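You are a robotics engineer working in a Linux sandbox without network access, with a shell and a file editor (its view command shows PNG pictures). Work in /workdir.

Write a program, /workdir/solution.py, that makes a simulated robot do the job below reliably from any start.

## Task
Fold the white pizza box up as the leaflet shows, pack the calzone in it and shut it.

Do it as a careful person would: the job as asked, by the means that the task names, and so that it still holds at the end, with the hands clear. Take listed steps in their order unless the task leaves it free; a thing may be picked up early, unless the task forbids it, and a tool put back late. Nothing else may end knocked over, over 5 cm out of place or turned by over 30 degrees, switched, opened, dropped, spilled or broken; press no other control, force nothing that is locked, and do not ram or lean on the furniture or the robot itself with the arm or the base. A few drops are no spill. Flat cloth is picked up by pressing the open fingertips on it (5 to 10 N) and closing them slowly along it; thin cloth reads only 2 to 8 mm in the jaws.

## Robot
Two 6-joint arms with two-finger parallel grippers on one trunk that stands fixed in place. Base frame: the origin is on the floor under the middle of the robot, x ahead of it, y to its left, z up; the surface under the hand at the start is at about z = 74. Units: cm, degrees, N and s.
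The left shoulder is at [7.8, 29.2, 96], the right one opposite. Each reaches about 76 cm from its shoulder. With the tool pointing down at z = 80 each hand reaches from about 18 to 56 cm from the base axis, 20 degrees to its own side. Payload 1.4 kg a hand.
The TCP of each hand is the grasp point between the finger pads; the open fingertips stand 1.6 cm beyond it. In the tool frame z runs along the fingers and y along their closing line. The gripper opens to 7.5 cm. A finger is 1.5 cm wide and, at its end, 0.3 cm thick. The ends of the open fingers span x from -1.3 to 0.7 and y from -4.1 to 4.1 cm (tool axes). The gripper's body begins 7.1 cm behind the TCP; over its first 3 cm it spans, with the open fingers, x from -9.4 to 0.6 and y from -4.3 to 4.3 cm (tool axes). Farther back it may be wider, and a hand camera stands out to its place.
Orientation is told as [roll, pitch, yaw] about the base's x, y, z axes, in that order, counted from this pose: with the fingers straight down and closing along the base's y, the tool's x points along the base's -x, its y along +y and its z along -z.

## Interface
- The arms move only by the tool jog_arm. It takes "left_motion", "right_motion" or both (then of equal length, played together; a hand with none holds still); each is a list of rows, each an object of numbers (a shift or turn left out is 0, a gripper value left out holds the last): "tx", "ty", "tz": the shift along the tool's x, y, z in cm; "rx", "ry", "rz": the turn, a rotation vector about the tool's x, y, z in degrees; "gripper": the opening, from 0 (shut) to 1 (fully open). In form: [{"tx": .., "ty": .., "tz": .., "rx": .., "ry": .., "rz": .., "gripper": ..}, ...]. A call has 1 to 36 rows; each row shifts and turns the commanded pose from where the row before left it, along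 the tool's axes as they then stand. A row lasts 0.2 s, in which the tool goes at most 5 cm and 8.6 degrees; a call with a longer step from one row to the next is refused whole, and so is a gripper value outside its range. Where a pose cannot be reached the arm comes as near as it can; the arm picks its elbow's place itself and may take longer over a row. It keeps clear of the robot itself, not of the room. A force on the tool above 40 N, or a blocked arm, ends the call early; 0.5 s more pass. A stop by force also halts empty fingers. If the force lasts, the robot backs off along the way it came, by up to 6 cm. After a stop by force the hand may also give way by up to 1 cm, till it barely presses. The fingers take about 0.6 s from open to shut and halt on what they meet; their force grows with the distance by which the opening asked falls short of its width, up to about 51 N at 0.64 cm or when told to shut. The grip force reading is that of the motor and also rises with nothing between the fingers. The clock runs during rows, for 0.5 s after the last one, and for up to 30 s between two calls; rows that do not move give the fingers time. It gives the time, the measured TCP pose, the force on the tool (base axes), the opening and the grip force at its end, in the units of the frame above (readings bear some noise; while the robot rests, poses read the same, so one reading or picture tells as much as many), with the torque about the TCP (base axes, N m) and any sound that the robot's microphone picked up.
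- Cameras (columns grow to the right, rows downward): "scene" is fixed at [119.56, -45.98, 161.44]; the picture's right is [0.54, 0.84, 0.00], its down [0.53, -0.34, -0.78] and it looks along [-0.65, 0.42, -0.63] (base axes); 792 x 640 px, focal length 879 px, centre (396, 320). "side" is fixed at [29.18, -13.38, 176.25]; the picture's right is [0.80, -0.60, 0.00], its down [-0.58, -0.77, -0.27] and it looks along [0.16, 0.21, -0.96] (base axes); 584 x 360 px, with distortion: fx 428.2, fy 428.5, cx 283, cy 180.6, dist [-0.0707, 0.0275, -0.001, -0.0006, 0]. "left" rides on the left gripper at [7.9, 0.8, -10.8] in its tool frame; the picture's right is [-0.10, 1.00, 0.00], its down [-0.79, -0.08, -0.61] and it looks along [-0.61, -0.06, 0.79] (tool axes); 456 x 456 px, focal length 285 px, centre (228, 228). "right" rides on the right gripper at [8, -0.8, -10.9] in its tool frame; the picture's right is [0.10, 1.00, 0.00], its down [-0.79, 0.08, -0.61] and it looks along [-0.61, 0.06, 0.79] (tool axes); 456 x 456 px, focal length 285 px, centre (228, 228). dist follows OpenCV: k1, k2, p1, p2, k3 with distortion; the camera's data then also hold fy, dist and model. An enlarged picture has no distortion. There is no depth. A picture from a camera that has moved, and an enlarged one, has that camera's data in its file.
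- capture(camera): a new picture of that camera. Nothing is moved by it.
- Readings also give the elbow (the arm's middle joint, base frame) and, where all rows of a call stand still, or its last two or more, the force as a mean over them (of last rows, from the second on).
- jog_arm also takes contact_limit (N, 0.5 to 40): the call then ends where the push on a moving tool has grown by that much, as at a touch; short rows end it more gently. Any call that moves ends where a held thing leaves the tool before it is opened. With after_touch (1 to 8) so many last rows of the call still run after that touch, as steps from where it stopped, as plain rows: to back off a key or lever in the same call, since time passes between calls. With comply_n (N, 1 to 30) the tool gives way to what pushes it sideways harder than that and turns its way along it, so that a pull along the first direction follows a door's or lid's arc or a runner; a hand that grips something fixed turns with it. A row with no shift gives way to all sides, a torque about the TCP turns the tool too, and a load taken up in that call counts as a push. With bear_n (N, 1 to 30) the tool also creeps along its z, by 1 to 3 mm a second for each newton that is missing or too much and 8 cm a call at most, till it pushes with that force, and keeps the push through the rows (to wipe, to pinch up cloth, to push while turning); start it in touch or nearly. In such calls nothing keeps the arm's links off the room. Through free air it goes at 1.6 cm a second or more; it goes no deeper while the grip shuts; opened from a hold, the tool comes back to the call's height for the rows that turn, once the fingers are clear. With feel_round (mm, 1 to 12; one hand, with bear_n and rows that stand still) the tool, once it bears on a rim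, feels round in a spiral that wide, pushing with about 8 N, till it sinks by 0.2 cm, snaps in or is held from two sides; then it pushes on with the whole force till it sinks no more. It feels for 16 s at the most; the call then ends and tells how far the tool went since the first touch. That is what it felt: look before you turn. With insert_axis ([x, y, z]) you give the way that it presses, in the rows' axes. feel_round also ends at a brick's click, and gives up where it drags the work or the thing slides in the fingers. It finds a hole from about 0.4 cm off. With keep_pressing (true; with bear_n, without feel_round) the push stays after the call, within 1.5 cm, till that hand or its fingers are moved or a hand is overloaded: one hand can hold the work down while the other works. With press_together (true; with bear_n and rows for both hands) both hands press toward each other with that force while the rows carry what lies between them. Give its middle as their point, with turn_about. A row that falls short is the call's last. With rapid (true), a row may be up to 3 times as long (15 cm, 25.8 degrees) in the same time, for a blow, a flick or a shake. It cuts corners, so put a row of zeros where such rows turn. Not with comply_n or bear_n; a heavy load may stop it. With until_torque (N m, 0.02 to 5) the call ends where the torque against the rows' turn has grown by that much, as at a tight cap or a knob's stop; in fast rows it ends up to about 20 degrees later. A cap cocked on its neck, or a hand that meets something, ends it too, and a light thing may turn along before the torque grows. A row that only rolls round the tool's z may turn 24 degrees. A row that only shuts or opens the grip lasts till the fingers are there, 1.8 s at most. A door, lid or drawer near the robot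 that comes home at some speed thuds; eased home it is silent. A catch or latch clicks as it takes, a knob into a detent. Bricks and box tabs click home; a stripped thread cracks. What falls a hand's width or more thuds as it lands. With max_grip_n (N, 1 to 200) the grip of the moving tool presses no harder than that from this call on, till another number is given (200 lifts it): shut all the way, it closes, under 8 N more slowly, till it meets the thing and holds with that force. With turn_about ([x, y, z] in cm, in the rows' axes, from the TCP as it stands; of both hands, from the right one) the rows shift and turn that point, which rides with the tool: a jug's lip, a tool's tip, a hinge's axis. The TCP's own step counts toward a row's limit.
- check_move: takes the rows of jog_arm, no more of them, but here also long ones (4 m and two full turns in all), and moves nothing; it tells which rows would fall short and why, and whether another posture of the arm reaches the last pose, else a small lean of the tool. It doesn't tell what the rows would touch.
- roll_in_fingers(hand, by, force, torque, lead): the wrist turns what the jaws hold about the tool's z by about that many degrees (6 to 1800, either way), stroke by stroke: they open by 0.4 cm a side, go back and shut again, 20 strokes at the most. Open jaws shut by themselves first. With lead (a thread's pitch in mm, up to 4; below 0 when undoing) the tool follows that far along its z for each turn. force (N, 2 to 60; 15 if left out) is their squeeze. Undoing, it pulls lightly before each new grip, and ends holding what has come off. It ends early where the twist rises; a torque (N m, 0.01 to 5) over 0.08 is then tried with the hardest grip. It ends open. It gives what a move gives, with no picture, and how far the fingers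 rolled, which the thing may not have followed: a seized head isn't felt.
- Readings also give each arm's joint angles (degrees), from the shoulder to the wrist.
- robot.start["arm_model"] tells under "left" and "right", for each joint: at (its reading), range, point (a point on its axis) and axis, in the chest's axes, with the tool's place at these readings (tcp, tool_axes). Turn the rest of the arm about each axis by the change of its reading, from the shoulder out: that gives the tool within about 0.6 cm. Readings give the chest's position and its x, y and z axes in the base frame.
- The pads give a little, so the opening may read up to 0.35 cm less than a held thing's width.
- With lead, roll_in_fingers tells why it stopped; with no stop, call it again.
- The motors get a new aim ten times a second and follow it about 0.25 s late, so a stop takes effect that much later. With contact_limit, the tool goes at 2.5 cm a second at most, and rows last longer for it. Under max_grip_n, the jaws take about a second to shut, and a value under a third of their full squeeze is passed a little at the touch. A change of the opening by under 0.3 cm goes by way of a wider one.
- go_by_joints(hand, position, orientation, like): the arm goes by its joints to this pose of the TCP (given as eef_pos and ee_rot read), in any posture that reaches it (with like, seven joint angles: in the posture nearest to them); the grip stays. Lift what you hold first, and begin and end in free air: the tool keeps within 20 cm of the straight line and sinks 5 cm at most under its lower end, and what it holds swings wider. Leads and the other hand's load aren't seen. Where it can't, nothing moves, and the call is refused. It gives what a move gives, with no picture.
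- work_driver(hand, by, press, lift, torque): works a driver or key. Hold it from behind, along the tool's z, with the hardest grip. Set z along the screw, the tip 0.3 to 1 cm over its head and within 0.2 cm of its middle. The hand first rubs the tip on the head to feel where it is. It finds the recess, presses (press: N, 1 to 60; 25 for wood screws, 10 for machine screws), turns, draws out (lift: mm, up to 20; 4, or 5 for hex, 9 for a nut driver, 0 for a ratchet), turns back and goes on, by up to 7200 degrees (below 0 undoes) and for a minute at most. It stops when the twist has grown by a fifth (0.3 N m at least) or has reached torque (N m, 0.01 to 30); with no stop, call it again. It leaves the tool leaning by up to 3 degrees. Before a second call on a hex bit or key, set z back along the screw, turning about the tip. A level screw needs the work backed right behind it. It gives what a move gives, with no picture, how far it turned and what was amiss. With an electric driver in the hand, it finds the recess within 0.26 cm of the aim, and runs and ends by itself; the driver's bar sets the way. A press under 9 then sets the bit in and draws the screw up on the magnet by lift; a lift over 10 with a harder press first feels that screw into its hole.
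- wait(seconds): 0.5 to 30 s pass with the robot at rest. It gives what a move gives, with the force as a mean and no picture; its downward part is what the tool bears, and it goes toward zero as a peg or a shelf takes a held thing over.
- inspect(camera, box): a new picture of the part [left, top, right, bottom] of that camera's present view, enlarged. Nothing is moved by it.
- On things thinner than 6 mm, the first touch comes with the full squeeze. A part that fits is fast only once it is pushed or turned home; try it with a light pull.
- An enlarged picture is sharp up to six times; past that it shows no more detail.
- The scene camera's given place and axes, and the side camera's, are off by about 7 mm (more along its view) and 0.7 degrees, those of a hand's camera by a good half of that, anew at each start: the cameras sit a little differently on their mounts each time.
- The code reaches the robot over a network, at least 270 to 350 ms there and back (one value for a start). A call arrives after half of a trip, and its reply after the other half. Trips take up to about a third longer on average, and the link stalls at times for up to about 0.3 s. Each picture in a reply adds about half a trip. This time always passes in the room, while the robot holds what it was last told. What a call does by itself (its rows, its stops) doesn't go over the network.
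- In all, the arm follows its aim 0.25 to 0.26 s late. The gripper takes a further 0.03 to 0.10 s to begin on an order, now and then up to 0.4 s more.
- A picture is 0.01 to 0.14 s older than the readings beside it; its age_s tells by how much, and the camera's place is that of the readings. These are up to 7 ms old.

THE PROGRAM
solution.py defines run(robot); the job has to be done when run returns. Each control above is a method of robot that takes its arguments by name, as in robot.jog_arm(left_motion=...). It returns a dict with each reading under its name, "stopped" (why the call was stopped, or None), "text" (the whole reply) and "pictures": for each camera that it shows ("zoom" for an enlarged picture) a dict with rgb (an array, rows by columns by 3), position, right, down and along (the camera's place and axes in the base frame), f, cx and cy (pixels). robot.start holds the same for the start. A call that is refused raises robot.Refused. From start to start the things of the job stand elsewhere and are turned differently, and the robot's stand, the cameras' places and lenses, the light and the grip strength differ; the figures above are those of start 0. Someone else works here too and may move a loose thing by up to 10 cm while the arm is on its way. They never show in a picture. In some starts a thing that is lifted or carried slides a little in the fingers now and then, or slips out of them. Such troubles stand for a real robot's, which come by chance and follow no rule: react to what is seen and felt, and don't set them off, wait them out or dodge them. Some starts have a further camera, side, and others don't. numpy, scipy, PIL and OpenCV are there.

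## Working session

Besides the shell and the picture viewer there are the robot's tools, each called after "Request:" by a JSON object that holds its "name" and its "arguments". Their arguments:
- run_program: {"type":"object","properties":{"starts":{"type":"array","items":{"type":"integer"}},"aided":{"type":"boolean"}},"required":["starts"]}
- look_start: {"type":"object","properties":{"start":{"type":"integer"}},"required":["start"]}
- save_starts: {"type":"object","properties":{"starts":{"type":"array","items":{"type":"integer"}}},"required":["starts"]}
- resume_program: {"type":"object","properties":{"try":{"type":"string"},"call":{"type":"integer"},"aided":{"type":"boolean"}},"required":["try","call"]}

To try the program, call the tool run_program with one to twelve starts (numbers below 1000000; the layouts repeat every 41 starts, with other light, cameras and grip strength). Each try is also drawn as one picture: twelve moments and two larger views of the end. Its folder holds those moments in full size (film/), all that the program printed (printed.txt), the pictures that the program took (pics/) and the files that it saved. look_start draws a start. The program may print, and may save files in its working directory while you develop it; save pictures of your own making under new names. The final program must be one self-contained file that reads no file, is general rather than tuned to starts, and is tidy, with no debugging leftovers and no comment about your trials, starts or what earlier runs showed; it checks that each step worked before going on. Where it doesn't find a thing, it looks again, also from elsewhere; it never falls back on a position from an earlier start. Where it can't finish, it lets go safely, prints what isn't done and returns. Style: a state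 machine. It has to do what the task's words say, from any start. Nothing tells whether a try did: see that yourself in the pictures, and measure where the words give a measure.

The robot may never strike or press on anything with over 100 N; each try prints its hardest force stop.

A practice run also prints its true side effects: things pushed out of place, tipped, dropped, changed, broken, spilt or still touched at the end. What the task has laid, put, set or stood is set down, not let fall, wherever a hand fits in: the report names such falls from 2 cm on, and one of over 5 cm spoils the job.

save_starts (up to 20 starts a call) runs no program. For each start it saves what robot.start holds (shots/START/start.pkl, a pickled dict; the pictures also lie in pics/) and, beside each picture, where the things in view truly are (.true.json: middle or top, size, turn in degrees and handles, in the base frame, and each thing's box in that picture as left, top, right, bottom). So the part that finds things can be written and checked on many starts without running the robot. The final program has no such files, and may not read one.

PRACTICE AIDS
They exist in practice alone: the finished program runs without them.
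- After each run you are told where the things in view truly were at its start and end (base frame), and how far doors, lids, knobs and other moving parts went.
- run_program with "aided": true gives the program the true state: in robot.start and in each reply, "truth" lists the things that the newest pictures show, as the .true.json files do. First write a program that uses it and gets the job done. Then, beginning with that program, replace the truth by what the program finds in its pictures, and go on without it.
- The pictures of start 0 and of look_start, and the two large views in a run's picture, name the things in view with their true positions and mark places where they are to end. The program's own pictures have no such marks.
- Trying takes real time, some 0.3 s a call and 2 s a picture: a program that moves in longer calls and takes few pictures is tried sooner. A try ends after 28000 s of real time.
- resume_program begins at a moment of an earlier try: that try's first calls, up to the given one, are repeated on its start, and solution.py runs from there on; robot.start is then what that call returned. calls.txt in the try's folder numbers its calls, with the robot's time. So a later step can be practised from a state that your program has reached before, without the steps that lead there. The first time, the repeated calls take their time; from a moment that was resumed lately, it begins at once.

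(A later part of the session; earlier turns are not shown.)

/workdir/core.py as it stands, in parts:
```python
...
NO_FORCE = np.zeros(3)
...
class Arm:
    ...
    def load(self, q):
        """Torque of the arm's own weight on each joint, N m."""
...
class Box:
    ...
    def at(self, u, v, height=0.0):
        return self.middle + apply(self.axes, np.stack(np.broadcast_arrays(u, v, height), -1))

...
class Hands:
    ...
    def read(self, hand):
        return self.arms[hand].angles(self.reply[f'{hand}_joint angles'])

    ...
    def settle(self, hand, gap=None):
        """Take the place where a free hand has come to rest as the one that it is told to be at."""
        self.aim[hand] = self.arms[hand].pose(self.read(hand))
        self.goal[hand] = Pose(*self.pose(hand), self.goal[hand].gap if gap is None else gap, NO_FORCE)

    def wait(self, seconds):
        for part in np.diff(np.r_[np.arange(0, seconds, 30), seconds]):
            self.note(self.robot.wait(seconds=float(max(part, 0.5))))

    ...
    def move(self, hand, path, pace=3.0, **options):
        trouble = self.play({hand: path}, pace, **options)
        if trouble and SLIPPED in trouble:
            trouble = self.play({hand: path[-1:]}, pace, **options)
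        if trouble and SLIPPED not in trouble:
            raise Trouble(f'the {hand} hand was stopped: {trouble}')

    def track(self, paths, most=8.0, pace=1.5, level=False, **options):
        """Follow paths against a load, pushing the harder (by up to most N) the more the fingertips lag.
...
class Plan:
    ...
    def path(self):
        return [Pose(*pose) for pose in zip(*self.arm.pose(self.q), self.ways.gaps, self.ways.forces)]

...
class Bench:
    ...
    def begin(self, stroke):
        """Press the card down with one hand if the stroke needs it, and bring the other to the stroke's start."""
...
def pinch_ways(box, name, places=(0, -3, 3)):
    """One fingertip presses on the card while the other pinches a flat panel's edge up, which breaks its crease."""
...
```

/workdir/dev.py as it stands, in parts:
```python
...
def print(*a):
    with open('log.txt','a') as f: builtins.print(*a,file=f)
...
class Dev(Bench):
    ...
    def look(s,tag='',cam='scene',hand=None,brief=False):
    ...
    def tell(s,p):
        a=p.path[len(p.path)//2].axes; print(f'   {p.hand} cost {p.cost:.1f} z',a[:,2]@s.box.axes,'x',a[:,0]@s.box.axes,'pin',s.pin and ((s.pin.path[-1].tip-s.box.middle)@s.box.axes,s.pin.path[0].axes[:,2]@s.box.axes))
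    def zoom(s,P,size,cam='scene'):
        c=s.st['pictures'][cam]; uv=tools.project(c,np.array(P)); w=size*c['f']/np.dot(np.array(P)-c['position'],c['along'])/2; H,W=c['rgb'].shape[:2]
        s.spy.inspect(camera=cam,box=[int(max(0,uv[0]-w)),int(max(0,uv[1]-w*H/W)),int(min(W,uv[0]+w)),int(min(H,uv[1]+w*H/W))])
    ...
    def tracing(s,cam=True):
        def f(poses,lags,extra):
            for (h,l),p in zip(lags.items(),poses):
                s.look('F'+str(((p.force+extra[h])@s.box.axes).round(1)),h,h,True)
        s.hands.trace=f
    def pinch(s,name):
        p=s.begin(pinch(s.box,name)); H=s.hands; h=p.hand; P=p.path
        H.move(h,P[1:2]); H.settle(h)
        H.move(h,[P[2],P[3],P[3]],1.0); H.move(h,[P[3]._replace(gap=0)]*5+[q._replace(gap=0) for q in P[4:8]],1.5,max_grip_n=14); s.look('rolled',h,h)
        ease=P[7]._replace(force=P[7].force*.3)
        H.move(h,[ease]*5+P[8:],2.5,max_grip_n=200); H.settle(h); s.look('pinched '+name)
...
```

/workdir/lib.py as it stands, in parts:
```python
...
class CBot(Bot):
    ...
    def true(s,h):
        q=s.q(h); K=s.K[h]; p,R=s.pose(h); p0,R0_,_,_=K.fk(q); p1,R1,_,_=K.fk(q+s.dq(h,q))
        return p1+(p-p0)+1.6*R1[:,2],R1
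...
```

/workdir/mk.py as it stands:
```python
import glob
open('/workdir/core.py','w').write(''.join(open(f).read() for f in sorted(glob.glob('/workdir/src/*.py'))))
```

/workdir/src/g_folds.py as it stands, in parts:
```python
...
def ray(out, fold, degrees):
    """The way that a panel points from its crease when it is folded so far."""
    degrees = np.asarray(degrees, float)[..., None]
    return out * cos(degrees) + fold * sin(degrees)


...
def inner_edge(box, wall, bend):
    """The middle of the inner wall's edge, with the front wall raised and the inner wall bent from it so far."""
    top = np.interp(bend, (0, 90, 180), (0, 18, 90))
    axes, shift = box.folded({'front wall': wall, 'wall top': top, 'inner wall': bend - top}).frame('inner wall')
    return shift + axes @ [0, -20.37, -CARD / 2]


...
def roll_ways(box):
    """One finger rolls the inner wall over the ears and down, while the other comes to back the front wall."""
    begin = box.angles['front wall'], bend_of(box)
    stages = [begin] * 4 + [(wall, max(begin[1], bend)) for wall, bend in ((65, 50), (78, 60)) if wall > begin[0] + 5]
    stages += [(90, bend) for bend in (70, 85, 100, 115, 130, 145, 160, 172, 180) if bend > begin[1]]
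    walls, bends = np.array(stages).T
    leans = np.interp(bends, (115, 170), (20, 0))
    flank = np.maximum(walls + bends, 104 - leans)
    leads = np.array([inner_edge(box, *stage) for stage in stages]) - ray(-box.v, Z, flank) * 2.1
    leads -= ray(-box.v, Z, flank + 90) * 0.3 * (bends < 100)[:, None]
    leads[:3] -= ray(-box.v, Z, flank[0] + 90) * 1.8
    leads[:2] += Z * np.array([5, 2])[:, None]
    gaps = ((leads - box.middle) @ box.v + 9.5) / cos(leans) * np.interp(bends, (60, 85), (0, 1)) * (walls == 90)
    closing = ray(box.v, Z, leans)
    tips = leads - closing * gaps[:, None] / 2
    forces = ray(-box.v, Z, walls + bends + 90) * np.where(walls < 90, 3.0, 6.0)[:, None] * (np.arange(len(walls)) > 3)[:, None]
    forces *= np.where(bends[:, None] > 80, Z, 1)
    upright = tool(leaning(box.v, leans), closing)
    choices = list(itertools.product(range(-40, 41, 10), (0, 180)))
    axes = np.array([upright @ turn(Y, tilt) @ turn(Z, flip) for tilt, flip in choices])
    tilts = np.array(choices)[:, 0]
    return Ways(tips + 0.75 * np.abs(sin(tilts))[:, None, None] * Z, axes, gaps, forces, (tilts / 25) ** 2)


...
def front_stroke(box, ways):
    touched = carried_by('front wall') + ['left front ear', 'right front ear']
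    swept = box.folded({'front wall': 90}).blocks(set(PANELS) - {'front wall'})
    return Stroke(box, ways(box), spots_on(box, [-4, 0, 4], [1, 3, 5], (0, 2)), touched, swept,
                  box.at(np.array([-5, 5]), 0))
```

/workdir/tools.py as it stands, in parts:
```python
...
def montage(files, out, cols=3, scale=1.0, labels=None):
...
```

```bash
cd /workdir; cat dev.py; cat s36.py; cat lg; cat mz.py
```

```text
import builtins, pickle, time
from core import *
import core, tools
np.set_printoptions(suppress=True,precision=2,linewidth=200)
def print(*a):
    with open('log.txt','a') as f: builtins.print(*a,file=f)
core.print=print
CAL={22:{'left':([-0.8,-0.44,-0.02,0.71,-0.18,1.1],[0,0.02,0.09,0.68,0.07,0.79]),'right':([1.25,-4.26,4.09,-5.53,0.61,-1.45],[0,0.24,-0.1,0.22,2.13,0.4])}}
def start(n): return pickle.load(open(f'/workdir/shots/{n}/start.pkl','rb'))
def things22():
    return leaflet_blocks((52,40),-45)+board_blocks((62.6,-18),-135)
class Spy:
    def __init__(s,robot): s.r=robot; s.start=robot.start; s.Refused=robot.Refused; s.truth={}; s.n=0; s.take(robot.start)
    def take(s,r):
        for t in r.get('truth') or []: s.truth[t['name'].replace('white pizza box ','').replace('white pizza ','')]=t
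    def __getattr__(s,k):
        def f(**a):
            r=getattr(s.r,k)(**a); s.n+=1; s.take(r)
            extra=[l[:200] for l in r['text'].split('\n') if l and not l.startswith(('time','left_','right_','chest','stops so far')) and 'joints allow' not in l]
            if extra and k in('jog_arm','wait'): print('  !!',s.n,extra)
            return r
        return f
def short(k): return ''.join(w[0] for w in k.split())
class Dev(Bench):
    def __init__(s,robot,n=22,base=0):
        s.spy=Spy(robot); s.spy.n=base; s.st=start(n); super().__init__(Hands(s.spy,s.st))
        for h in HANDS:
            s.arms[h].offsets=s.arms[h].signs*CAL[n][h][0]; s.arms[h].sag=np.array(CAL[n][h][1]); s.hands.settle(h)
        s.things=things22(); s.edge=(level(45),14); s.look()
    def look(s,tag='',cam='scene',hand=None,brief=False):
        for c in cam.split(): s.hands.note(s.spy.capture(camera=c))
        t=s.spy.truth; b=t['box']; yaw=b['yaw']
        if 'front wall' in t and 'back wall' in t and abs(b['tilt'])<3:
            y=bearing(np.array(t['back wall']['pivot'])-t['front wall']['pivot'])-90
            if abs(wrap(y-yaw))<1: yaw=y
        s.box=Box(b['centre'],yaw,{k:v['now'] for k,v in t.items() if 'now' in v})
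        x=''; old=getattr(s,'shown',{}); s.shown=dict(s.box.angles)
        if brief:
            g=s.hands.goal[hand]; print(f'#{s.spy.n}',tag,'tip',((s.hands.pose(hand)[0]-s.box.middle)@s.box.axes).round(1),'lag',((g.tip-s.hands.pose(hand)[0])@s.box.axes).round(1),' '.join(f'{short(k)}={v:.0f}' for k,v in s.box.angles.items() if abs(v-old.get(k,0))>.7),f"tilt{b['tilt']}"*(b['tilt']>1)); return
        if hand:
            g=s.hands.goal[hand]; f=lambda v,n=1:'('+' '.join(f'{x:.{n}f}' for x in v)+')'; B=s.box
            x=f"{hand[0]} tip{f((s.hands.pose(hand)[0]-B.middle)@B.axes)} goal{f((g.tip-B.middle)@B.axes)} F{f(np.array(s.hands.reply[hand+'_contact_force'])@B.axes,0)} g{s.hands.opening(hand)}"
        print(f"#{s.spy.n} t{s.hands.reply['time']:.0f} {tag} {x} box({b['centre'][0]},{b['centre'][1]},{yaw:.1f},{b['tilt']})",' '.join(f'{short(k)}={v:.0f}' for k,v in s.box.angles.items() if abs(v)>1))
    def tell(s,p):
        a=p.path[len(p.path)//2].axes; print(f'   {p.hand} cost {p.cost:.1f} z',a[:,2]@s.box.axes,'x',a[:,0]@s.box.axes,'pin',s.pin and ((s.pin.path[-1].tip-s.box.middle)@s.box.axes,s.pin.path[0].axes[:,2]@s.box.axes))
    def zoom(s,P,size,cam='scene'):
        c=s.st['pictures'][cam]; uv=tools.project(c,np.array(P)); w=size*c['f']/np.dot(np.array(P)-c['position'],c['along'])/2; H,W=c['rgb'].shape[:2]
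        s.spy.inspect(camera=cam,box=[int(max(0,uv[0]-w)),int(max(0,uv[1]-w*H/W)),int(min(W,uv[0]+w)),int(min(H,uv[1]+w*H/W))])
    def arr(s,f,**k):
        for _ in range(3):
            t=time.process_time()
            if not s.arrange(f,**k): return
            print('  slid to',s.box.middle,s.box.yaw,round(time.process_time()-t)); s.look('slid')
            if all(np.isfinite(s.choose(k)[0]) for k in f(s.box)): return
    def tracing(s,cam=True):
        def f(poses,lags,extra):
            for (h,l),p in zip(lags.items(),poses):
                s.look('F'+str(((p.force+extra[h])@s.box.axes).round(1)),h,h,True)
        s.hands.trace=f
    def pinch(s,name):
        p=s.begin(pinch(s.box,name)); H=s.hands; h=p.hand; P=p.path
        H.move(h,P[1:2]); H.settle(h)
        H.move(h,[P[2],P[3],P[3]],1.0); H.move(h,[P[3]._replace(gap=0)]*5+[q._replace(gap=0) for q in P[4:8]],1.5,max_grip_n=14); s.look('rolled',h,h)
        ease=P[7]._replace(force=P[7].force*.3)
        H.move(h,[ease]*5+P[8:],2.5,max_grip_n=200); H.settle(h); s.look('pinched '+name)
    def sweep(s,stroke,holds=()):
        p=s.begin(stroke); s.tell(p); H=s.hands; h=p.hand; P=p.path
        H.move(h,P[1:2]); H.settle(h); H.move(h,P[2:5],1.0); H.track({h:P[5:]}); s.look('top',h,h)
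        for t in holds: H.wait(t)
        if holds: s.look('held',h,h)
        back=[q._replace(force=NO_FORCE,tip=q.tip-unit(q.force)*.3) for q in P[:6:-1]]
        H.move(h,back+[P[0]],1.8); H.settle(h); s.look('swept')
    def ear(s,stroke,hold=0):
        p=s.begin(stroke); s.tell(p); H=s.hands; h=p.hand; P=p.path
        H.move(h,P[1:2]); H.settle(h)
        H.move(h,P[2:4],1.0); H.track({h:P[4:14]},4); s.look('top',h,h)
        if hold: H.wait(hold)
        H.move(h,P[14:],1.5); H.settle(h); s.look('folded')
import sys; sys.path.insert(0,'/workdir')
from dev import *
def run(robot):
    b=Dev(robot); H=b.hands
    try:
        def crack(name):
            b.arr(lambda box:[pinch(box,name)])
            for k in range(4):
                b.pinch(name); A=b.box.angles
                if sum(A[n] for n in ([name] if name!='inner wall' else carried_by('front wall')))>20: break
        crack('inner wall')
        for side in SIDES:
            crack(side+' side'); b.arr(lambda box:[side_sweep(box,side)]); b.sweep(side_sweep(b.box,side),(25,))
        b.unpin(); b.look('WALLS')
        todo=[(s,e) for e in ENDS for s in SIDES]
        while todo:
            todo.sort(key=lambda k:b.choose(ear_sweep(b.box,*k))[0]); k=todo.pop(0); print(k)
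            b.arr(lambda box:[ear_sweep(box,*k)]); b.ear(ear_sweep(b.box,*k),15)
        b.unpin(); b.look('EARS'); b.zoom(b.box.at(0,0,3),40)
        b.arr(lambda box:[front_roll(box)])
        b.look('before roll')
        p=b.begin(front_roll(b.box)); b.tell(p); h=p.hand; P=p.path; b.look('at start'); b.tracing()
        H.move(h,P[1:2]); H.settle(h); H.move(h,P[2:5],1.0); H.track({h:P[5:]},max_grip_n=25); b.zoom(b.box.at(0,-8,3),30)
        H.move(h,[H.goal[h]._replace(gap=0)]*5,max_grip_n=40); b.look('squeezed',h,h)
        H.move(h,[P[-1]._replace(gap=3,force=NO_FORCE)]*3+[P[-1]._replace(gap=3,force=NO_FORCE,tip=P[-1].tip+Z*8)]); H.settle(h); b.look('done'); b.zoom(b.box.at(0,-8,3),30)
        b.unpin()
    except Trouble as e: print('TROUBLE',e)
#!/bin/bash
d=$(ls -d /workdir/runs/* | tail -${1:-1} | head -1); echo $d; cut -c1-220 $d/log.txt
import sys
from tools import *
d=sorted(glob.glob('runs/*'))[-1] if sys.argv[1]=='-' else glob.glob(f'runs/{sys.argv[1]}*')[0]
pat=sys.argv[2]; f=sorted(glob.glob(f'{d}/pics/*{pat}*.png')); f=[x for x in f if '/000_' not in x]
sel=eval('f['+sys.argv[3]+']') if len(sys.argv)>3 and ':' in sys.argv[3] else [f[int(i)] for i in sys.argv[3].split(',')] if len(sys.argv)>3 else f
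cols=int(sys.argv[4]) if len(sys.argv)>4 else 3; sc=float(sys.argv[5]) if len(sys.argv)>5 else 0.6
montage(sel,'v/m.png',min(cols,len(sel)),sc,[os.path.basename(x)[:-4] for x in sel]); print(d,len(f))
```

```bash
cd /workdir; ./lg; ls runs/044_start22/pics | tail; cat runs/044_start22/log.txt | cut -c1-220 | tail -30; python3 - <<'E'
import json,glob
f=sorted(glob.glob('/workdir/shots/22/pics/*scene*.true.json'))[0]
for t in json.load(open(f)): 
    print(t if isinstance(t,str) else {k:v for k,v in t.items() if k!='box'})
E
```

```text
/workdir/runs/047_start22
#382 t819   box(38.1,3.8,39.2,0) fw=91 wt=12 iw=45 ls=84 lfe=93 lbe=92 rs=85 rfe=93 rbe=96
#384 t822 pin l tip(0.1 3.2 0.2) goal(0.0 3.1 0.3) F(-0 -0 21) g0.0 box(38.1,3.8,39.2,0) fw=91 wt=12 iw=45 ls=84 lfe=93 lbe=92 rs=85 rfe=93 rbe=96
#386 F[-0.   4.3 -2.6] tip [-3.5 -6.9  6.8] lag [ 0.2 -0.7  0.8] fw=91 wt=15 iw=51 lfe=103 rfe=106 
#388 F[-0.   6.4 -4.8] tip [-3.6 -6.6  6.8] lag [ 0.2 -0.8  0.7] wt=17 lfe=108 rfe=112 
#390 F[ 0.   8.2 -7.4] tip [-3.7 -6.1  6.4] lag [ 0.4 -1.1  0.9] wt=26 iw=56 lfe=113 rfe=118 
#392 F[ 0.   7.1 -9.7] tip [-4.2 -4.9  5.6] lag [ 0.9 -2.1  1.3] wt=34 iw=65 lfe=112 rfe=116 
#394 F[ -0.    4.3 -11.2] tip [-4.  -5.1  5.5] lag [ 0.7 -1.6  0.8]  
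#396 F[ -0.    1.3 -11.9] tip [-4.  -5.2  5.4] lag [ 0.7 -1.3  0.2] iw=66 
#398 F[  0.   -1.9 -11.9] tip [-3.9 -5.4  5.3] lag [ 0.6 -1.2 -0.4] iw=67 
#399 t834 end r tip(-3.9 -5.4 5.3) goal(-3.3 -6.6 4.9) F(-2 2 16) g0.0 box(38.0,3.8,39.2,0) fw=92 wt=34 iw=67 ls=85 lfe=111 lbe=92 rs=86 rfe=115 rbe=96
#402 t842 free  box(38.0,3.8,39.5,0) fw=52 wt=18 iw=40 ls=86 lfe=94 lbe=92 rs=88 rfe=93 rbe=96
#407 F[-0.5  0.9  0.4] tip [-0.5 -9.2  7.9] lag [ 0.5 -1.1  0.8] fw=72 wt=18 iw=42 
#409 F[-0.7 -0.3  1.7] tip [-0.4 -9.4  8.2] lag [ 0.4 -0.9  0.5] fw=70 
#411 F[-0.7 -1.   2.3] tip [-0.2 -9.7  8.5] lag [ 0.3 -0.5  0.3] fw=66 
#413 F[-0.4 -0.6  1.5] tip [-0.1 -8.9  8.6] lag [0.1 0.7 0.1] fw=69 
#415 F[-0.   0.1  1.2] tip [-0.1 -8.7  8.7] lag [ 0.1  0.5 -0. ] fw=71 
#417 F[ 0.3  0.8 -2.4] tip [-0.2 -7.3  7.5] lag [0.2 0.5 0.1] fw=77 wt=23 iw=54 
  !! 418 ['the left forearm leant on something, up to 7 N']
#419 F[ 1.   0.  -3.5] tip [-0.1 -8.6  6.5] lag [ 0.2  0.9 -0.1] fw=73 wt=28 iw=62 
#421 F[ 1.7  1.2 -4.3] tip [-0.1 -8.5  6.5] lag [ 0.1  0.8 -0.1] fw=74 
#423 F[ 2.3  2.3 -5.2] tip [-0.1 -8.5  6.6] lag [ 0.1  0.8 -0.2]  
  !! 424 ['right hand out of reach, approached as far as the arm can: row 1 (row 1: the arm would meet the other arm; short by 0.8 cm and 0.0 degrees)', 'the left forearm leant on something, up to 7 N']
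TROUBLE a hand was stopped: out of reach
500_right.json
500_right.png
502_right.json
502_right.png
503_zoom.json
503_zoom.png
505_scene.json
505_scene.png
506_zoom.json
506_zoom.png
#427 t881   box(38.1,3.7,39.2,0) fw=90 wt=58 iw=122 ls=88 lfe=90 lbe=92 rs=88 rbe=96
taken
#430 t886 alone r tip(0.0 -9.0 2.7) goal(0.1 -9.0 2.7) F(2 0 -1) g0.84 box(38.1,3.7,39.2,0) fw=90 wt=58 iw=121 ls=88 lfe=90 lbe=92 rs=88 rbe=96
#432 t888 push 10 r tip(-0.1 -9.0 2.4) goal(0.3 -9.0 2.7) F(2 -1 9) g0.86 box(37.9,3.6,39.0,0) fw=90 wt=59 iw=120 ls=88 lfe=90 lbe=92 rs=88 rbe=96
#434 t891 push 20 r tip(-0.2 -9.0 2.3) goal(0.3 -9.0 2.7) F(1 0 19) g0.86 box(37.9,3.6,39.0,0) fw=90 wt=60 iw=120 ls=88 lfe=90 lbe=92 rs=88 rbe=96
#436 t893 push 28 r tip(-0.8 -9.2 1.8) goal(0.3 -9.0 2.7) F(0 0 26) g0.86 box(37.9,3.6,39.0,0) fw=90 wt=60 iw=119 ls=88 lfe=90 lbe=92 rs=88 rbe=96
#438 t896 eased r tip(0.1 -8.9 2.6) goal(0.3 -9.0 2.7) F(-1 0 0) g0.86 box(38.0,3.6,39.0,0) fw=90 wt=60 iw=119 ls=88 lfe=90 lbe=92 rs=88 rbe=96
z [ 0.34 -0.55 -0.76]
#440 t900 tilted r tip(0.1 -9.0 5.1) goal(-0.8 -9.4 3.5) F(-5 -2 6) g2.05 box(38.1,4.2,41.0,8) fw=90 wt=61 iw=119 bw=8 ls=88 lfe=90 lbe=92 rs=88 rbe=96
#442 t902 push 10 r tip(0.0 -9.4 2.7) goal(0.1 -10.1 3.5) F(0 -2 9) g2.32 box(37.3,4.5,38.1,0) fw=90 wt=61 iw=119 ls=88 lfe=90 lbe=92 rs=88 rbe=96
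#444 t905 push 20 r tip(-0.1 -9.4 2.5) goal(0.1 -10.1 3.5) F(3 0 18) g2.35 box(37.3,4.5,38.1,0) fw=90 wt=61 iw=119 ls=88 lfe=90 lbe=92 rs=88 rbe=96
#446 t907 push 28 r tip(-0.4 -9.5 2.2) goal(0.2 -10.2 3.5) F(0 -2 26) g2.35 box(37.2,4.5,38.1,0) fw=90 wt=61 iw=119 ls=88 lfe=90 lbe=92 rs=88 rbe=96
#449 t912 done  box(35.1,4.0,38.0,16) fw=89 wt=40 iw=115 bw=4 l=3 ls=88 lfe=90 lbe=92 rs=88 rbe=96
time_s
things
```

View /workdir/start0/pics/000_scene.png

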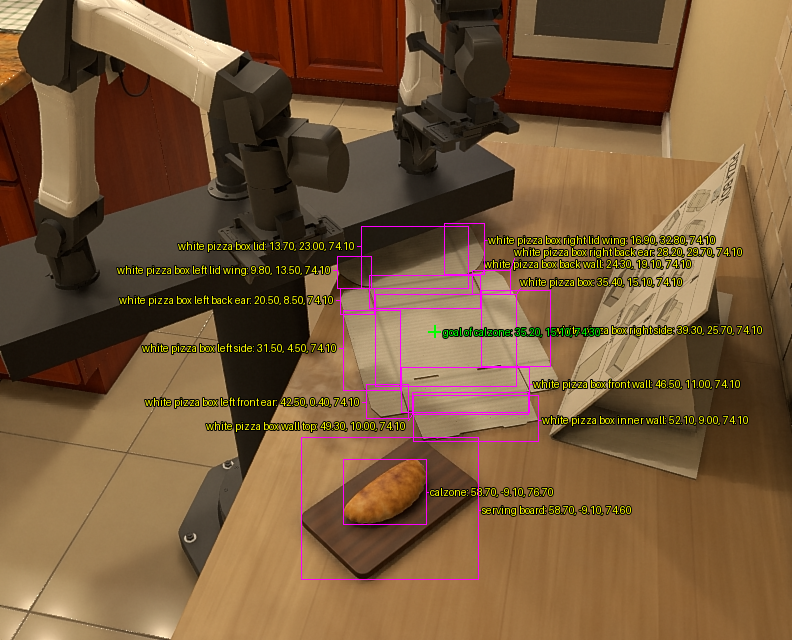

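```bash
cd /workdir; head -20 runs/036_start22/log.txt | cut -c1-220; head -30 runs/036_start22/calls.txt | cut -c1-150; cat runs/042_start22/log.txt | cut -c1-200 | head -70; python3 - <<'E'
import json,glob
f=sorted(glob.glob('/workdir/shots/22/pics/*scene*.true.json'))[0]
for t in json.load(open(f))['things']: 
    print({k:v for k,v in t.items() if k!='box'})
E
```

```text
#1 t0   box(38.5,2.6,47.7,0) 
#6 t16 rolled r tip(-3.7 -16.6 1.8) goal(-3.1 -16.5 3.0) F(3 -3 16) g5.43 box(38.5,2.6,47.9,0) wt=10 iw=39
#8 t20 pinched inner wall  box(38.4,2.7,47.7,0) wt=2 iw=15
#13 t35 rolled r tip(-3.6 -16.6 1.7) goal(-3.0 -16.5 2.9) F(-0 -2 17) g4.83 box(38.4,2.7,47.7,0) wt=7 iw=60
#15 t40 pinched inner wall  box(38.2,2.9,47.9,0) wt=2 iw=27
  slid to [38.2  5.9 74. ] 47.873438497593526 25
#25 t57 slid  box(38.2,5.3,48.3,0) wt=2 iw=27
#31 t77 rolled l tip(-9.1 0.1 0.8) goal(-9.8 -0.0 2.8) F(0 -1 16) g1.35 box(38.2,5.3,48.3,0) wt=2 iw=27 ls=16
#33 t82 pinched left side  box(38.5,5.7,49.0,0) wt=2 iw=27 ls=16
#38 t97 rolled l tip(-10.3 0.3 2.0) goal(-9.8 0.0 2.8) F(-3 3 16) g4.72 box(38.5,5.7,49.2,0) wt=2 iw=27 ls=63
#40 t102 pinched left side  box(38.6,5.8,49.2,0) wt=2 iw=27 ls=30
   right cost 0.3 z [ 0.42  0.08 -0.91] x [0.32 0.92 0.23] pin (array([3.  , 0.  , 0.38]), array([-0.26,  0.02, -0.97]))
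#64 t134 top r tip(-5.3 -0.1 1.6) goal(-4.8 -0.1 1.4) F(-10 -2 15) g0.0 box(38.6,5.9,49.0,0) wt=2 iw=27 ls=160 lfe=-74 lbe=-74
#66 t160 held r tip(-5.3 -0.0 1.5) goal(-4.9 -0.1 1.4) F(-9 -2 15) g0.0 box(38.7,6.0,48.8,0) wt=2 iw=27 ls=160 lfe=-76 lbe=-76
#68 t165 swept  box(38.7,6.0,48.8,0) wt=2 iw=27 ls=96 lfe=-44 lbe=-44
#74 t182 rolled l tip(9.1 -0.1 2.0) goal(9.6 0.0 2.8) F(-2 -2 17) g4.89 box(38.9,6.1,49.0,0) wt=2 iw=26 ls=96 lfe=-43 lbe=-43 rs=17
#76 t187 pinched right side  box(38.9,6.2,49.0,0) wt=2 iw=26 ls=96 lfe=-43 lbe=-43 rs=17
#81 t201 rolled l tip(10.0 -0.1 2.0) goal(10.1 0.0 2.8) F(2 2 16) g4.67 box(38.7,6.0,48.8,0) wt=3 iw=26 ls=95 lfe=-43 lbe=-43 rs=65
#83 t206 pinched right side  box(38.7,6.0,48.8,0) wt=3 iw=26 ls=95 lfe=-43 lbe=-43 rs=30
   left cost 0.9 z [-0.14 -0.4  -0.91] x [-0.96 -0.19  0.23] pin (array([-3.  , -0.  ,  0.38]), array([ 0.19,  0.17, -0.97]))
1 0.2 s capture
2 3.1 s jog_arm
3 4.4 s jog_arm
4 6.9 s jog_arm
5 15.7 s jog_arm
6 16.1 s capture
7 20.5 s jog_arm
8 20.8 s capture
9 22.3 s jog_arm
10 23.5 s jog_arm
11 26.2 s jog_arm
12 34.9 s jog_arm
13 35.2 s capture
14 39.7 s jog_arm
15 40.1 s capture
16 43.4 s jog_arm
17 47.7 s jog_arm
18 48.9 s jog_arm
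19 50.8 s jog_arm
20 52.0 s jog_arm
21 53.0 s jog_arm
22 54.1 s jog_arm
23 55.2 s jog_arm
24 57.1 s jog_arm
25 57.5 s capture
26 60.4 s jog_arm
27 63.0 s jog_arm
28 64.3 s jog_arm
29 67.0 s jog_arm
30 77.1 s jog_arm
#339 t775   box(38.1,3.8,39.4,0) wt=3 iw=26 ls=84 lfe=93 lbe=92 rs=85 rfe=93 rbe=96
   right cost 1.0 z [ 0.27  0.33 -0.91] x [0.15 0.91 0.37] pin (array([-0. ,  3. ,  0.3]), array([ 0.,  0., -1.]))
#344 t787 at start  box(38.1,3.8,39.4,0) wt=3 iw=26 ls=84 lfe=93 lbe=92 rs=85 rfe=93 rbe=96
#347 t791 in r tip(-3.3 -19.5 0.4) goal(-3.0 -18.9 0.6) F(4 -6 -1) g0.0 box(38.1,3.8,39.4,0) wt=4 iw=28 ls=84 lfe=93 lbe=92 rs=85 rfe=93 rbe=96
#349 F[0.6 2.  1.5] tip [ -2.8 -18.4   1.9] lag [-0.2  0.4 -0.6] fw=1 wt=8 iw=40 
#351 F[0.7 2.5 0.7] tip [ -2.7 -18.4   1.7] lag [-0.3  0.4 -0.4] fw=0 iw=42 
#353 F[ 0.8  2.9 -0.2] tip [ -2.7 -18.3   1.7] lag [-0.3  0.2 -0.4] iw=42 
#355 F[0.2 3.4 0.4] tip [ -2.6 -16.6   3. ] lag [-0.4 -0.3 -0.4] fw=3 wt=13 iw=55 
#357 F[-0.2  2.9  0. ] tip [ -2.7 -16.6   3. ] lag [-0.3 -0.4 -0.4]  
#359 F[-0.6  2.4 -0.3] tip [ -2.7 -16.7   2.9] lag [-0.3 -0.3 -0.3] iw=54 
#361 F[-1.2  3.3  0.3] tip [ -2.8 -16.2   3.6] lag [-0.2  0.4  0.3] fw=9 
#363 F[-1.6  3.6  1. ] tip [ -2.9 -16.    3.6] lag [-0.1  0.3  0.3] fw=10 
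#365 F[-1.6  4.   1.1] tip [ -3.3 -14.5   4.9] lag [ 0.3 -0.2  0.4] fw=27 wt=15 iw=56 
#367 F[-1.1  3.8  1.2] tip [ -3.4 -14.5   5. ] lag [ 0.5 -0.2  0.3] fw=29 iw=54 
#369 F[-0.7  3.6  1.2] tip [ -3.3 -14.5   5.1] lag [ 0.3 -0.2  0.2] fw=31 wt=13 iw=50 
#371 F[-0.7  3.6  0.6] tip [ -3.2 -12.7   6.4] lag [ 0.2 -0.4  0.2] fw=50 iw=48 
#373 F[-0.8  2.8  0.1] tip [ -3.3 -10.5   7. ] lag [ 0.3 -0.7  0.2] fw=70 wt=11 iw=45 
#375 F[-0.9  1.7  0.6] tip [ -3.3 -10.5   7.1] lag [ 0.3 -0.7  0.2] fw=71 wt=11 iw=43 
#377 F[-0.7  1.2  0.8] tip [ -3.2 -10.8   7.1] lag [ 0.3 -0.4  0.1] wt=9 iw=39 
#379 F[-0.1  1.5 -0.7] tip [-3.3 -9.3  7.3] lag [0.3 0.1 0.1] fw=82 
#381 F[ 0.5  1.8 -1.7] tip [-3.3 -7.9  6.9] lag [0.4 0.3 0.2] fw=91 wt=12 iw=45 
#384 t833 raised  box(38.1,3.8,39.5,0) fw=52 wt=5 iw=29 ls=84 lfe=93 lbe=92 rs=85 rfe=93 rbe=96
   right cost 0.6 z [ 0.34  0.32 -0.88] x [-0.94  0.12 -0.32] pin (array([-0.  ,  3.  ,  0.47]), array([ 0.03, -0.34, -0.94]))
#390 t846 at start  box(38.1,3.8,39.5,0) fw=52 wt=5 iw=29 ls=84 lfe=93 lbe=92 rs=85 rfe=93 rbe=96
#394 F[-0.6  1.3  0.9] tip [-0.4 -9.7  8. ] lag [ 0.4 -0.9  0.9] fw=77 wt=6 iw=32 
#396 F[-0.9  0.1  2.2] tip [-0.3 -9.8  8.4] lag [ 0.3 -0.8  0.5] fw=75 
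#398 F[-1.  -0.2  2.5] tip [ -0.1 -10.4   8.8] lag [ 0.1 -0.3  0.1] fw=72 
#400 F[-0.8  0.1  1.7] tip [-0.1 -9.   8.5] lag [0.1 0.8 0.2] fw=81 
#402 F[-0.8  0.5  1.9] tip [-0.  -8.6  8.6] lag [0.  0.4 0.1] fw=83 
#404 F[-0.6  1.  -1.5] tip [-0.1 -7.1  7.5] lag [0.1 0.3 0.1] fw=91 wt=12 iw=47 
#406 F[-0.3 -1.1 -2.3] tip [-0.1 -7.6  6.5] lag [ 0.1 -0.1 -0.1] wt=15 iw=58 
#408 F[ 0.2 -1.  -3.1] tip [-0.1 -7.6  5.5] lag [ 0.1 -0.  -0.3] wt=15 iw=73 
#410 F[ 0.4 -0.8 -2.7] tip [-0.1 -7.8  4.3] lag [0.1 0.1 0. ] fw=89 iw=93 
#412 F[-0.1 -1.  -1.1] tip [ 0.2 -7.8  3.6] lag [-0.2 -0.   0.2] fw=87 wt=13 iw=113 ls=86 lfe=89 rfe=89 
#414 F[-0.2 -1.  -0.1] tip [ 0.2 -8.   3.4] lag [-0.1 -0.1 -0.1] fw=89 wt=12 iw=122 
  !! 415 ['stopped in row 2 (right hand): the held thing left the tool; the commanded pose is now the measured one']
TROUBLE a hand was stopped: stopped in row 2 (right hand): the held thing left the tool; the commanded pose is now the measured one
{'name': 'white pizza box', 'centre': [38.5, 2.6, 74.1], 'size': [17.3, 18.3, 0.3], 'yaw': 48.0, 'tilt': 0, 'foot_top_z': [74.0, 74.3]}
{'name': 'calzone', 'centre': [62.6, -18.0, 76.7], 'size': [12.4, 5.5, 3.0], 'yaw': -144.0, 'tilt': 0, 'foot_top_z': [75.2, 78.2]}
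{'name': 'white pizza box inside', 'top': [38.4, 2.7, 74.3], 'size': [14.6, 14.6], 'yaw': 48.0}
{'name': 'white pizza box back wall', 'centre': [29.8, 10.5, 74.1], 'moves': 'turns', 'axis': [0.67, 0.74, 0.0], 'pivot': [31.8, 8.7, 74.1], 'now': -0.0, 'shut_open': [90.0, 0.0]}
{'name': 'white pizza box right back ear', 'centre': [37.4, 18.9, 74.1], 'handles': [[35.5, 20.1, 74.1]], 'moves': 'turns', 'axis': [0.67, 0.74, 0.0], 'pivot': [39.6, 16.9, 74.1], 'now': 0.0, 'shut_open': [90.0, 0.0]}
{'name': 'white pizza box lid', 'centre': [21.4, 18.1, 74.1], 'moves': 'turns', 'axis': [0.67, 0.74, 0.0], 'pivot': [27.8, 12.3, 74.1], 'now': 0.0, 'shut_open': [90.0, 0.0]}
{'name': 'white pizza box right lid wing', 'centre': [28.1, 26.0, 74.1], 'handles': [[28.2, 28.0, 74.1]], 'moves': 'turns', 'axis': [0.74, -0.67, 0.0], 'pivot': [26.9, 24.2, 74.1], 'now': 0.0, 'shut_open': [90.0, 0.0]}
{'name': 'white pizza box left back ear', 'centre': [22.2, 2.1, 74.1], 'handles': [[21.3, 4.4, 74.1]], 'moves': 'turns', 'axis': [0.67, 0.74, 0.0], 'pivot': [24.4, 0.1, 74.1], 'now': 0.0, 'shut_open': [90.0, 0.0]}
{'name': 'white pizza box right side', 'centre': [46.1, 11.0, 74.1], 'moves': 'turns', 'axis': [0.74, -0.67, 0.0], 'pivot': [44.3, 9.0, 74.1], 'now': 0.0, 'shut_open': [90.0, 0.0]}
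{'name': 'white pizza box left lid wing', 'centre': [14.2, 10.7, 74.1], 'handles': [[12.2, 10.4, 74.1]], 'moves': 'turns', 'axis': [-0.74, 0.67, 0.0], 'pivot': [15.9, 12.1, 74.1], 'now': 0.0, 'shut_open': [90.0, 0.0]}
{'name': 'white pizza box left side', 'centre': [30.9, -5.8, 74.1], 'moves': 'turns', 'axis': [-0.74, 0.67, 0.0], 'pivot': [32.7, -3.8, 74.1], 'now': 0.0, 'shut_open': [90.0, 0.0]}
{'name': 'white pizza box left front ear', 'centre': [39.6, -13.7, 74.1], 'handles': [[42.0, -14.4, 74.1]], 'moves': 'turns', 'axis': [-0.67, -0.74, 0.0], 'pivot': [37.4, -11.8, 74.1], 'now': -0.0, 'shut_open': [90.0, 0.0]}
{'name': 'white pizza box lid flap', 'centre': [13.4, 25.4, 74.1], 'handles': [[12.3, 26.4, 74.1]], 'moves': 'turns', 'axis': [0.67, 0.74, 0.0], 'pivot': [15.0, 23.9, 74.1], 'now': 0.0, 'shut_open': [90.0, 0.0]}
{'name': 'white pizza box front wall', 'centre': [47.3, -5.4, 74.1], 'moves': 'turns', 'axis': [-0.67, -0.74, 0.0], 'pivot': [45.3, -3.6, 74.1], 'now': -0.0, 'shut_open': [90.0, 0.0]}
{'name': 'white pizza box right front ear', 'centre': [54.8, 3.1, 74.1], 'handles': [[56.2, 1.2, 74.1]], 'moves': 'turns', 'axis': [-0.67, -0.74, 0.0], 'pivot': [52.7, 5.1, 74.1], 'now': -0.0, 'shut_open': [90.0, 0.0]}
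{'name': 'white pizza box wall top', 'centre': [49.5, -7.4, 74.1], 'moves': 'turns', 'axis': [-0.67, -0.74, 0.0], 'pivot': [49.2, -7.1, 74.1], 'now': -0.0, 'shut_open': [90.0, 0.0]}
```

```bash
cd /workdir; cat > solution.py <<'E'
import sys; sys.path.insert(0,'/workdir')
from dev import *
def run(robot):
    b=Dev(robot); H=b.hands
    try:
        for k in range(2):
            st=pinch(b.box,'inner wall')._replace(ways=pinch_ways(b.box,'inner wall',(0,)))
            w=st.ways; st=st._replace(ways=w._replace(tips=w.tips+b.box.v*(0.45+.6*k),forces=w.forces*24/18))
            p=b.begin(st); h=p.hand; P=p.path; b.tell(p)
            H.move(h,P[1:2]); H.settle(h)
            H.move(h,[P[2],P[3],P[3]],1.0); b.look('down',h,h); H.move(h,[P[3]._replace(gap=0)]*5,max_grip_n=9); b.look('shut',h,h)
            for q in P[4:8]: H.move(h,[q._replace(gap=0)],1.5,max_grip_n=9); b.look('rolled',h,h)
            H.wait(5)
            ease=P[7]._replace(force=P[7].force*.3)
            H.move(h,[ease]*5+P[8:],2.5,max_grip_n=200); H.settle(h); b.look('pinched')
    except Trouble as e: print('TROUBLE',e)
E
```

```text
(no output)
```

Request:
{"name": "run_program", "arguments": {"starts": [22], "aided": true}}

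```text
start 22: the program ran to its end; ended at 69 s after 35 calls; force stops 0; side effects: none; picture: runs/048_start22/film.png
truly, at the start (base frame, cm): white pizza box middle [38.5, 2.6, 74.1], turned 48.0 degrees; calzone middle [62.6, -18.0, 76.7], turned -144.0 degrees; white pizza box inside top [38.4, 2.7, 74.3], turned 48.0 degrees; white pizza box back wall middle [29.8, 10.5, 74.1], turned to -0.0 degrees (shut 90.0, open 0.0); white pizza box right back ear middle [37.4, 18.9, 74.1], turned to 0.0 degrees (shut 90.0, open 0.0); white pizza box lid middle [21.4, 18.1, 74.1], turned to 0.0 degrees (shut 90.0, open 0.0); white pizza box right lid wing middle [28.1, 26.0, 74.1], turned to 0.0 degrees (shut 90.0, open 0.0); white pizza box left back ear middle [22.2, 2.1, 74.1], turned to 0.0 degrees (shut 90.0, open 0.0); white pizza box right side middle [46.1, 11.0, 74.1], turned to 0.0 degrees (shut 90.0, open 0.0); white pizza box left lid wing middle [14.2, 10.7, 74.1], turned to 0.0 degrees (shut 90.0, open 0.0); white pizza box left side middle [30.9, -5.8, 74.1], turned to 0.0 degrees (shut 90.0, open 0.0); white pizza box left front ear middle [39.6, -13.7, 74.1], turned to -0.0 degrees (shut 90.0, open 0.0); white pizza box lid flap middle [13.4, 25.4, 74.1], turned to 0.0 degrees (shut 90.0, open 0.0); white pizza box front wall middle [47.3, -5.4, 74.1], turned to -0.0 degrees (shut 90.0, open 0.0); white pizza box right front ear middle [54.8, 3.1, 74.1], turned to -0.0 degrees (shut 90.0, open 0.0); white pizza box wall top middle [49.5, -7.4, 74.1], turned to -0.0 degrees (shut 90.0, open 0.0)
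truly, at the end (base frame, cm): white pizza box middle [37.6, 3.4, 74.2], turned 47.0 degrees; calzone middle [62.6, -18.0, 76.7], turned -144.0 degrees; white pizza box inside top [37.4, 3.5, 74.3], turned 47.0 degrees; white pizza box inner wall middle [50.2, -8.3, 75.8], turned to 15.8 degrees (shut 90.0, open 0.0); white pizza box wall top middle [48.4, -6.6, 74.3], turned to 18.4 degrees (shut 90.0, open 0.0); white pizza box front wall middle [46.2, -4.6, 74.2], turned to -0.1 degrees (shut 90.0, open 0.0); white pizza box left front ear middle [38.5, -12.9, 74.2], turned to 0.2 degrees (shut 90.0, open 0.0); serving board middle [62.6, -17.9, 74.6], turned 126.0 degrees; white pizza box right front ear middle [53.9, 3.7, 74.2], turned to 0.1 degrees (shut 90.0, open 0.0); white pizza box back wall middle [28.9, 11.4, 74.1], turned to 0.0 degrees (shut 90.0, open 0.0); white pizza box right back ear middle [36.6, 19.7, 74.2], turned to 0.0 degrees (shut 90.0, open 0.0); white pizza box lid middle [20.6, 19.1, 74.1], turned to 0.0 degrees (shut 90.0, open 0.0); white pizza box left side middle [29.9, -4.9, 74.2], turned to 0.0 degrees (shut 90.0, open 0.0); white pizza box left back ear middle [21.3, 3.1, 74.2], turned to 0.0 degrees (shut 90.0, open 0.0); white pizza box right side middle [45.2, 11.7, 74.2], turned to 0.0 degrees (shut 90.0, open 0.0); white pizza box right lid wing middle [27.3, 26.9, 74.2], turned to 0.1 degrees (shut 90.0, open 0.0)
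truly, parts that move: white pizza box back wall turns from 90 (shut) to 0 (open) degrees: -0 at the start, -0.1 to -0 on the way, 0 at the end; white pizza box right back ear turns from 90 (shut) to 0 (open) degrees: 0 at the start, 0 to 0 on the way, 0 at the end; white pizza box lid turns from 90 (shut) to 0 (open) degrees: 0 at the start, 0 to 0 on the way, 0 at the end; white pizza box right lid wing turns from 90 (shut) to 0 (open) degrees: 0 at the start, 0 to 0.1 on the way, 0.1 at the end; white pizza box left back ear turns from 90 (shut) to 0 (open) degrees: 0 at the start, 0 to 0 on the way, 0 at the end; white pizza box right side turns from 90 (shut) to 0 (open) degrees: 0 at the start, 0 to 0 on the way, 0 at the end; white pizza box left lid wing turns from 90 (shut) to 0 (open) degrees: 0 at the start, 0 to 0 on the way, 0 at the end; white pizza box left side turns from 90 (shut) to 0 (open) degrees: 0 at the start, 0 to 0 on the way, 0 at the end
```

```bash
cd /workdir; ./lg
```

```text
/workdir/runs/048_start22
#1 t0   box(38.5,2.6,47.7,0) 
   right cost 0.6 z [ 0.34 -0.24 -0.91] x [-0.94 -0.09 -0.33] pin None
#5 t8 down r tip(-1.0 -16.9 -0.4) goal(-0.0 -17.1 0.4) F(-1 2 26) g7.48 box(38.5,2.6,47.7,0) 
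#7 t15 shut r tip(-1.1 -16.6 -0.5) goal(-0.0 -16.7 0.4) F(-2 1 26) g7.02 box(38.8,2.4,47.6,0) 
#9 t17 rolled r tip(-1.0 -16.4 -0.5) goal(-0.0 -16.7 0.4) F(2 -5 25) g7.02 box(38.8,2.4,47.6,0) 
#11 t19 rolled r tip(-1.2 -16.2 0.4) goal(-0.0 -16.7 1.4) F(-2 -3 26) g6.8 box(38.8,2.4,47.6,0) wt=10 iw=10
#13 t21 rolled r tip(-1.3 -15.8 1.1) goal(-0.1 -16.3 2.3) F(-2 -0 26) g6.56 box(38.8,2.4,47.9,0) wt=23 iw=17
#15 t24 rolled r tip(-1.1 -16.3 1.6) goal(0.0 -16.0 3.1) F(-2 -1 23) g5.27 box(38.6,2.5,47.7,0) wt=30 iw=21
#18 t34 pinched  box(38.5,2.6,47.7,0) wt=14 iw=7
   right cost 0.6 z [ 0.33 -0.24 -0.91] x [-0.94 -0.16 -0.3 ] pin None
#22 t41 down r tip(-1.1 -16.1 -0.4) goal(0.1 -16.6 1.1) F(-1 -1 22) g7.48 box(38.4,2.7,47.2,0) wt=12 iw=6
#24 t48 shut r tip(-1.1 -16.1 -0.4) goal(0.1 -16.6 1.1) F(-0 -1 24) g7.34 box(38.4,2.7,47.4,0) wt=12 iw=7
#26 t50 rolled r tip(-1.1 -16.1 -0.4) goal(0.1 -16.6 1.1) F(0 -4 25) g7.34 box(38.4,2.7,47.4,0) wt=12 iw=8
#28 t52 rolled r tip(-1.3 -15.7 0.5) goal(0.1 -16.2 2.0) F(-2 -2 25) g6.94 box(38.4,2.7,47.4,0) wt=27 iw=16
#30 t55 rolled r tip(-1.4 -15.3 1.3) goal(0.1 -15.7 2.8) F(-1 -1 24) g6.21 box(38.4,2.7,47.4,0) wt=40 iw=25
#32 t57 rolled r tip(-1.2 -16.0 1.6) goal(0.1 -15.3 3.5) F(1 -5 19) g5.0 box(38.2,2.9,47.2,0) wt=37 iw=36
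#35 t68 pinched  box(37.6,3.4,47.4,0) wt=18 iw=16
```

```bash
cd /workdir; ls runs/047_start22/pics | grep png | tr '\n' ' '; ls runs/047_start22/film
```

```text
434_right.png 435_scene.png 437_left.png 439_right.png 441_right.png 443_right.png 445_right.png 447_right.png 449_right.png 451_right.png 452_right.png 455_scene.png 460_right.png 462_right.png 464_right.png 466_right.png 468_right.png 470_right.png 472_right.png 474_right.png 476_right.png 00_774s.png
01_774s.png
02_815s.png
03_815s.png
04_815s.png
05_820s.png
06_820s.png
07_842s.png
08_842s.png
09_842s.png
10_866s.png
11_866s.png
```

```bash
cd /workdir; python3 - <<'E'
from tools import *
d='runs/047_start22/pics/'
f=[d+x+'.png' for x in ('434_right','439_right','443_right','445_right','452_right','437_left')]
montage(f,'v/m.png',3,1.0,[x[-13:-4] for x in f])
E
```

```text
(no output)
```

View /workdir/v/m.png

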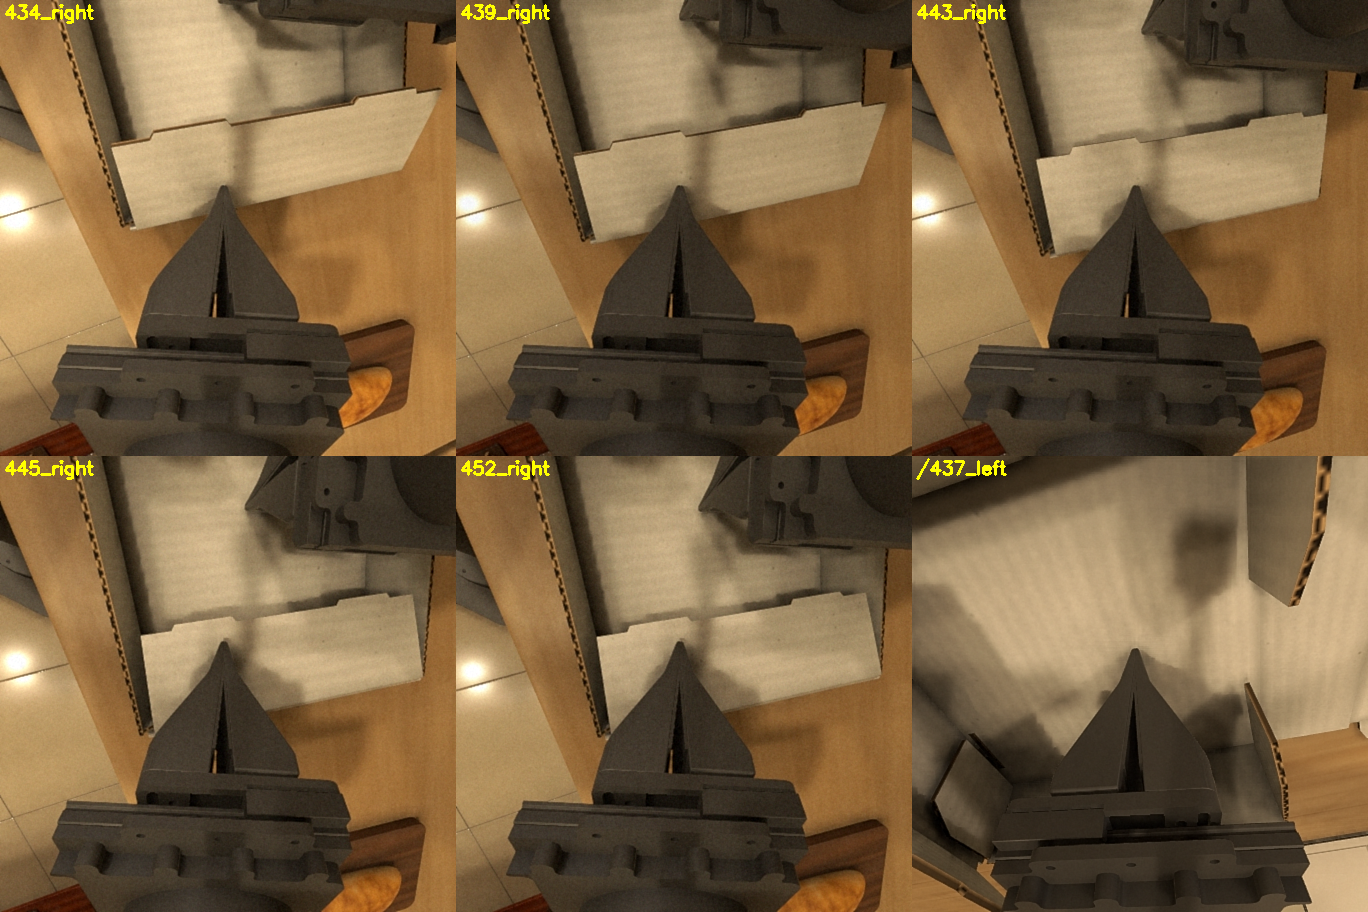

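```bash
cd /workdir; python3 - <<'E'
import re
s=open('src/g_folds.py').read()
s=s.replace("top = np.interp(bend, (0, 90, 180), (0, 18, 90))","top = np.interp(bend, (0, 105, 180), (0, 15, 90))")
s=s.replace("""    leads = np.array([inner_edge(box, *stage) for stage in stages]) - ray(-box.v, Z, flank) * 2.1
""","""    laps = np.interp(bends, (100, 135, 160, 180), (3.0, 2.1, 1.4, 1.0))[:, None]
    leads = np.array([inner_edge(box, *stage) for stage in stages]) - ray(-box.v, Z, flank) * laps
""")
s=s.replace("""    forces *= np.where(bends[:, None] > 80, Z, 1)
""","""    forces = np.where(bends[:, None] > 80, -Z * np.interp(bends, (85, 115), (7, 11))[:, None], forces)
""")
open('src/g_folds.py','w').write(s)
E
python3 mk.py
cat > solution.py <<'E'
import sys; sys.path.insert(0,'/workdir')
from dev import *
def run(robot):
    b=Dev(robot,base=384); H=b.hands
    try:
        l=H.goal['left']._replace(gap=0); H.goal['right']=H.goal['right']._replace(gap=0)
        H.move('left',[l._replace(tip=l.tip+Z*9)]); H.settle('left'); b.look()
        p=b.begin(front_stroke(b.box,roll_ways)); P=p.path; h=p.hand; b.tell(p); b.look('at start'); b.tracing()
        H.move(h,P[1:2]); H.settle(h); H.move(h,P[2:4],1.0); H.track({h:P[4:]},6,max_grip_n=15)
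        H.move(h,[H.goal[h]._replace(gap=0)]*5,max_grip_n=30); b.look('squeezed',h,h)
        H.move(h,[P[-1]._replace(gap=3,force=NO_FORCE)]*3+[P[-1]._replace(gap=3,force=NO_FORCE,tip=P[-1].tip+Z*9)]); H.settle(h); b.look('done'); b.zoom(b.box.at(0,-8,3),30)
    except Trouble as e: print('TROUBLE',e)
E
```

```text
(no output)
```

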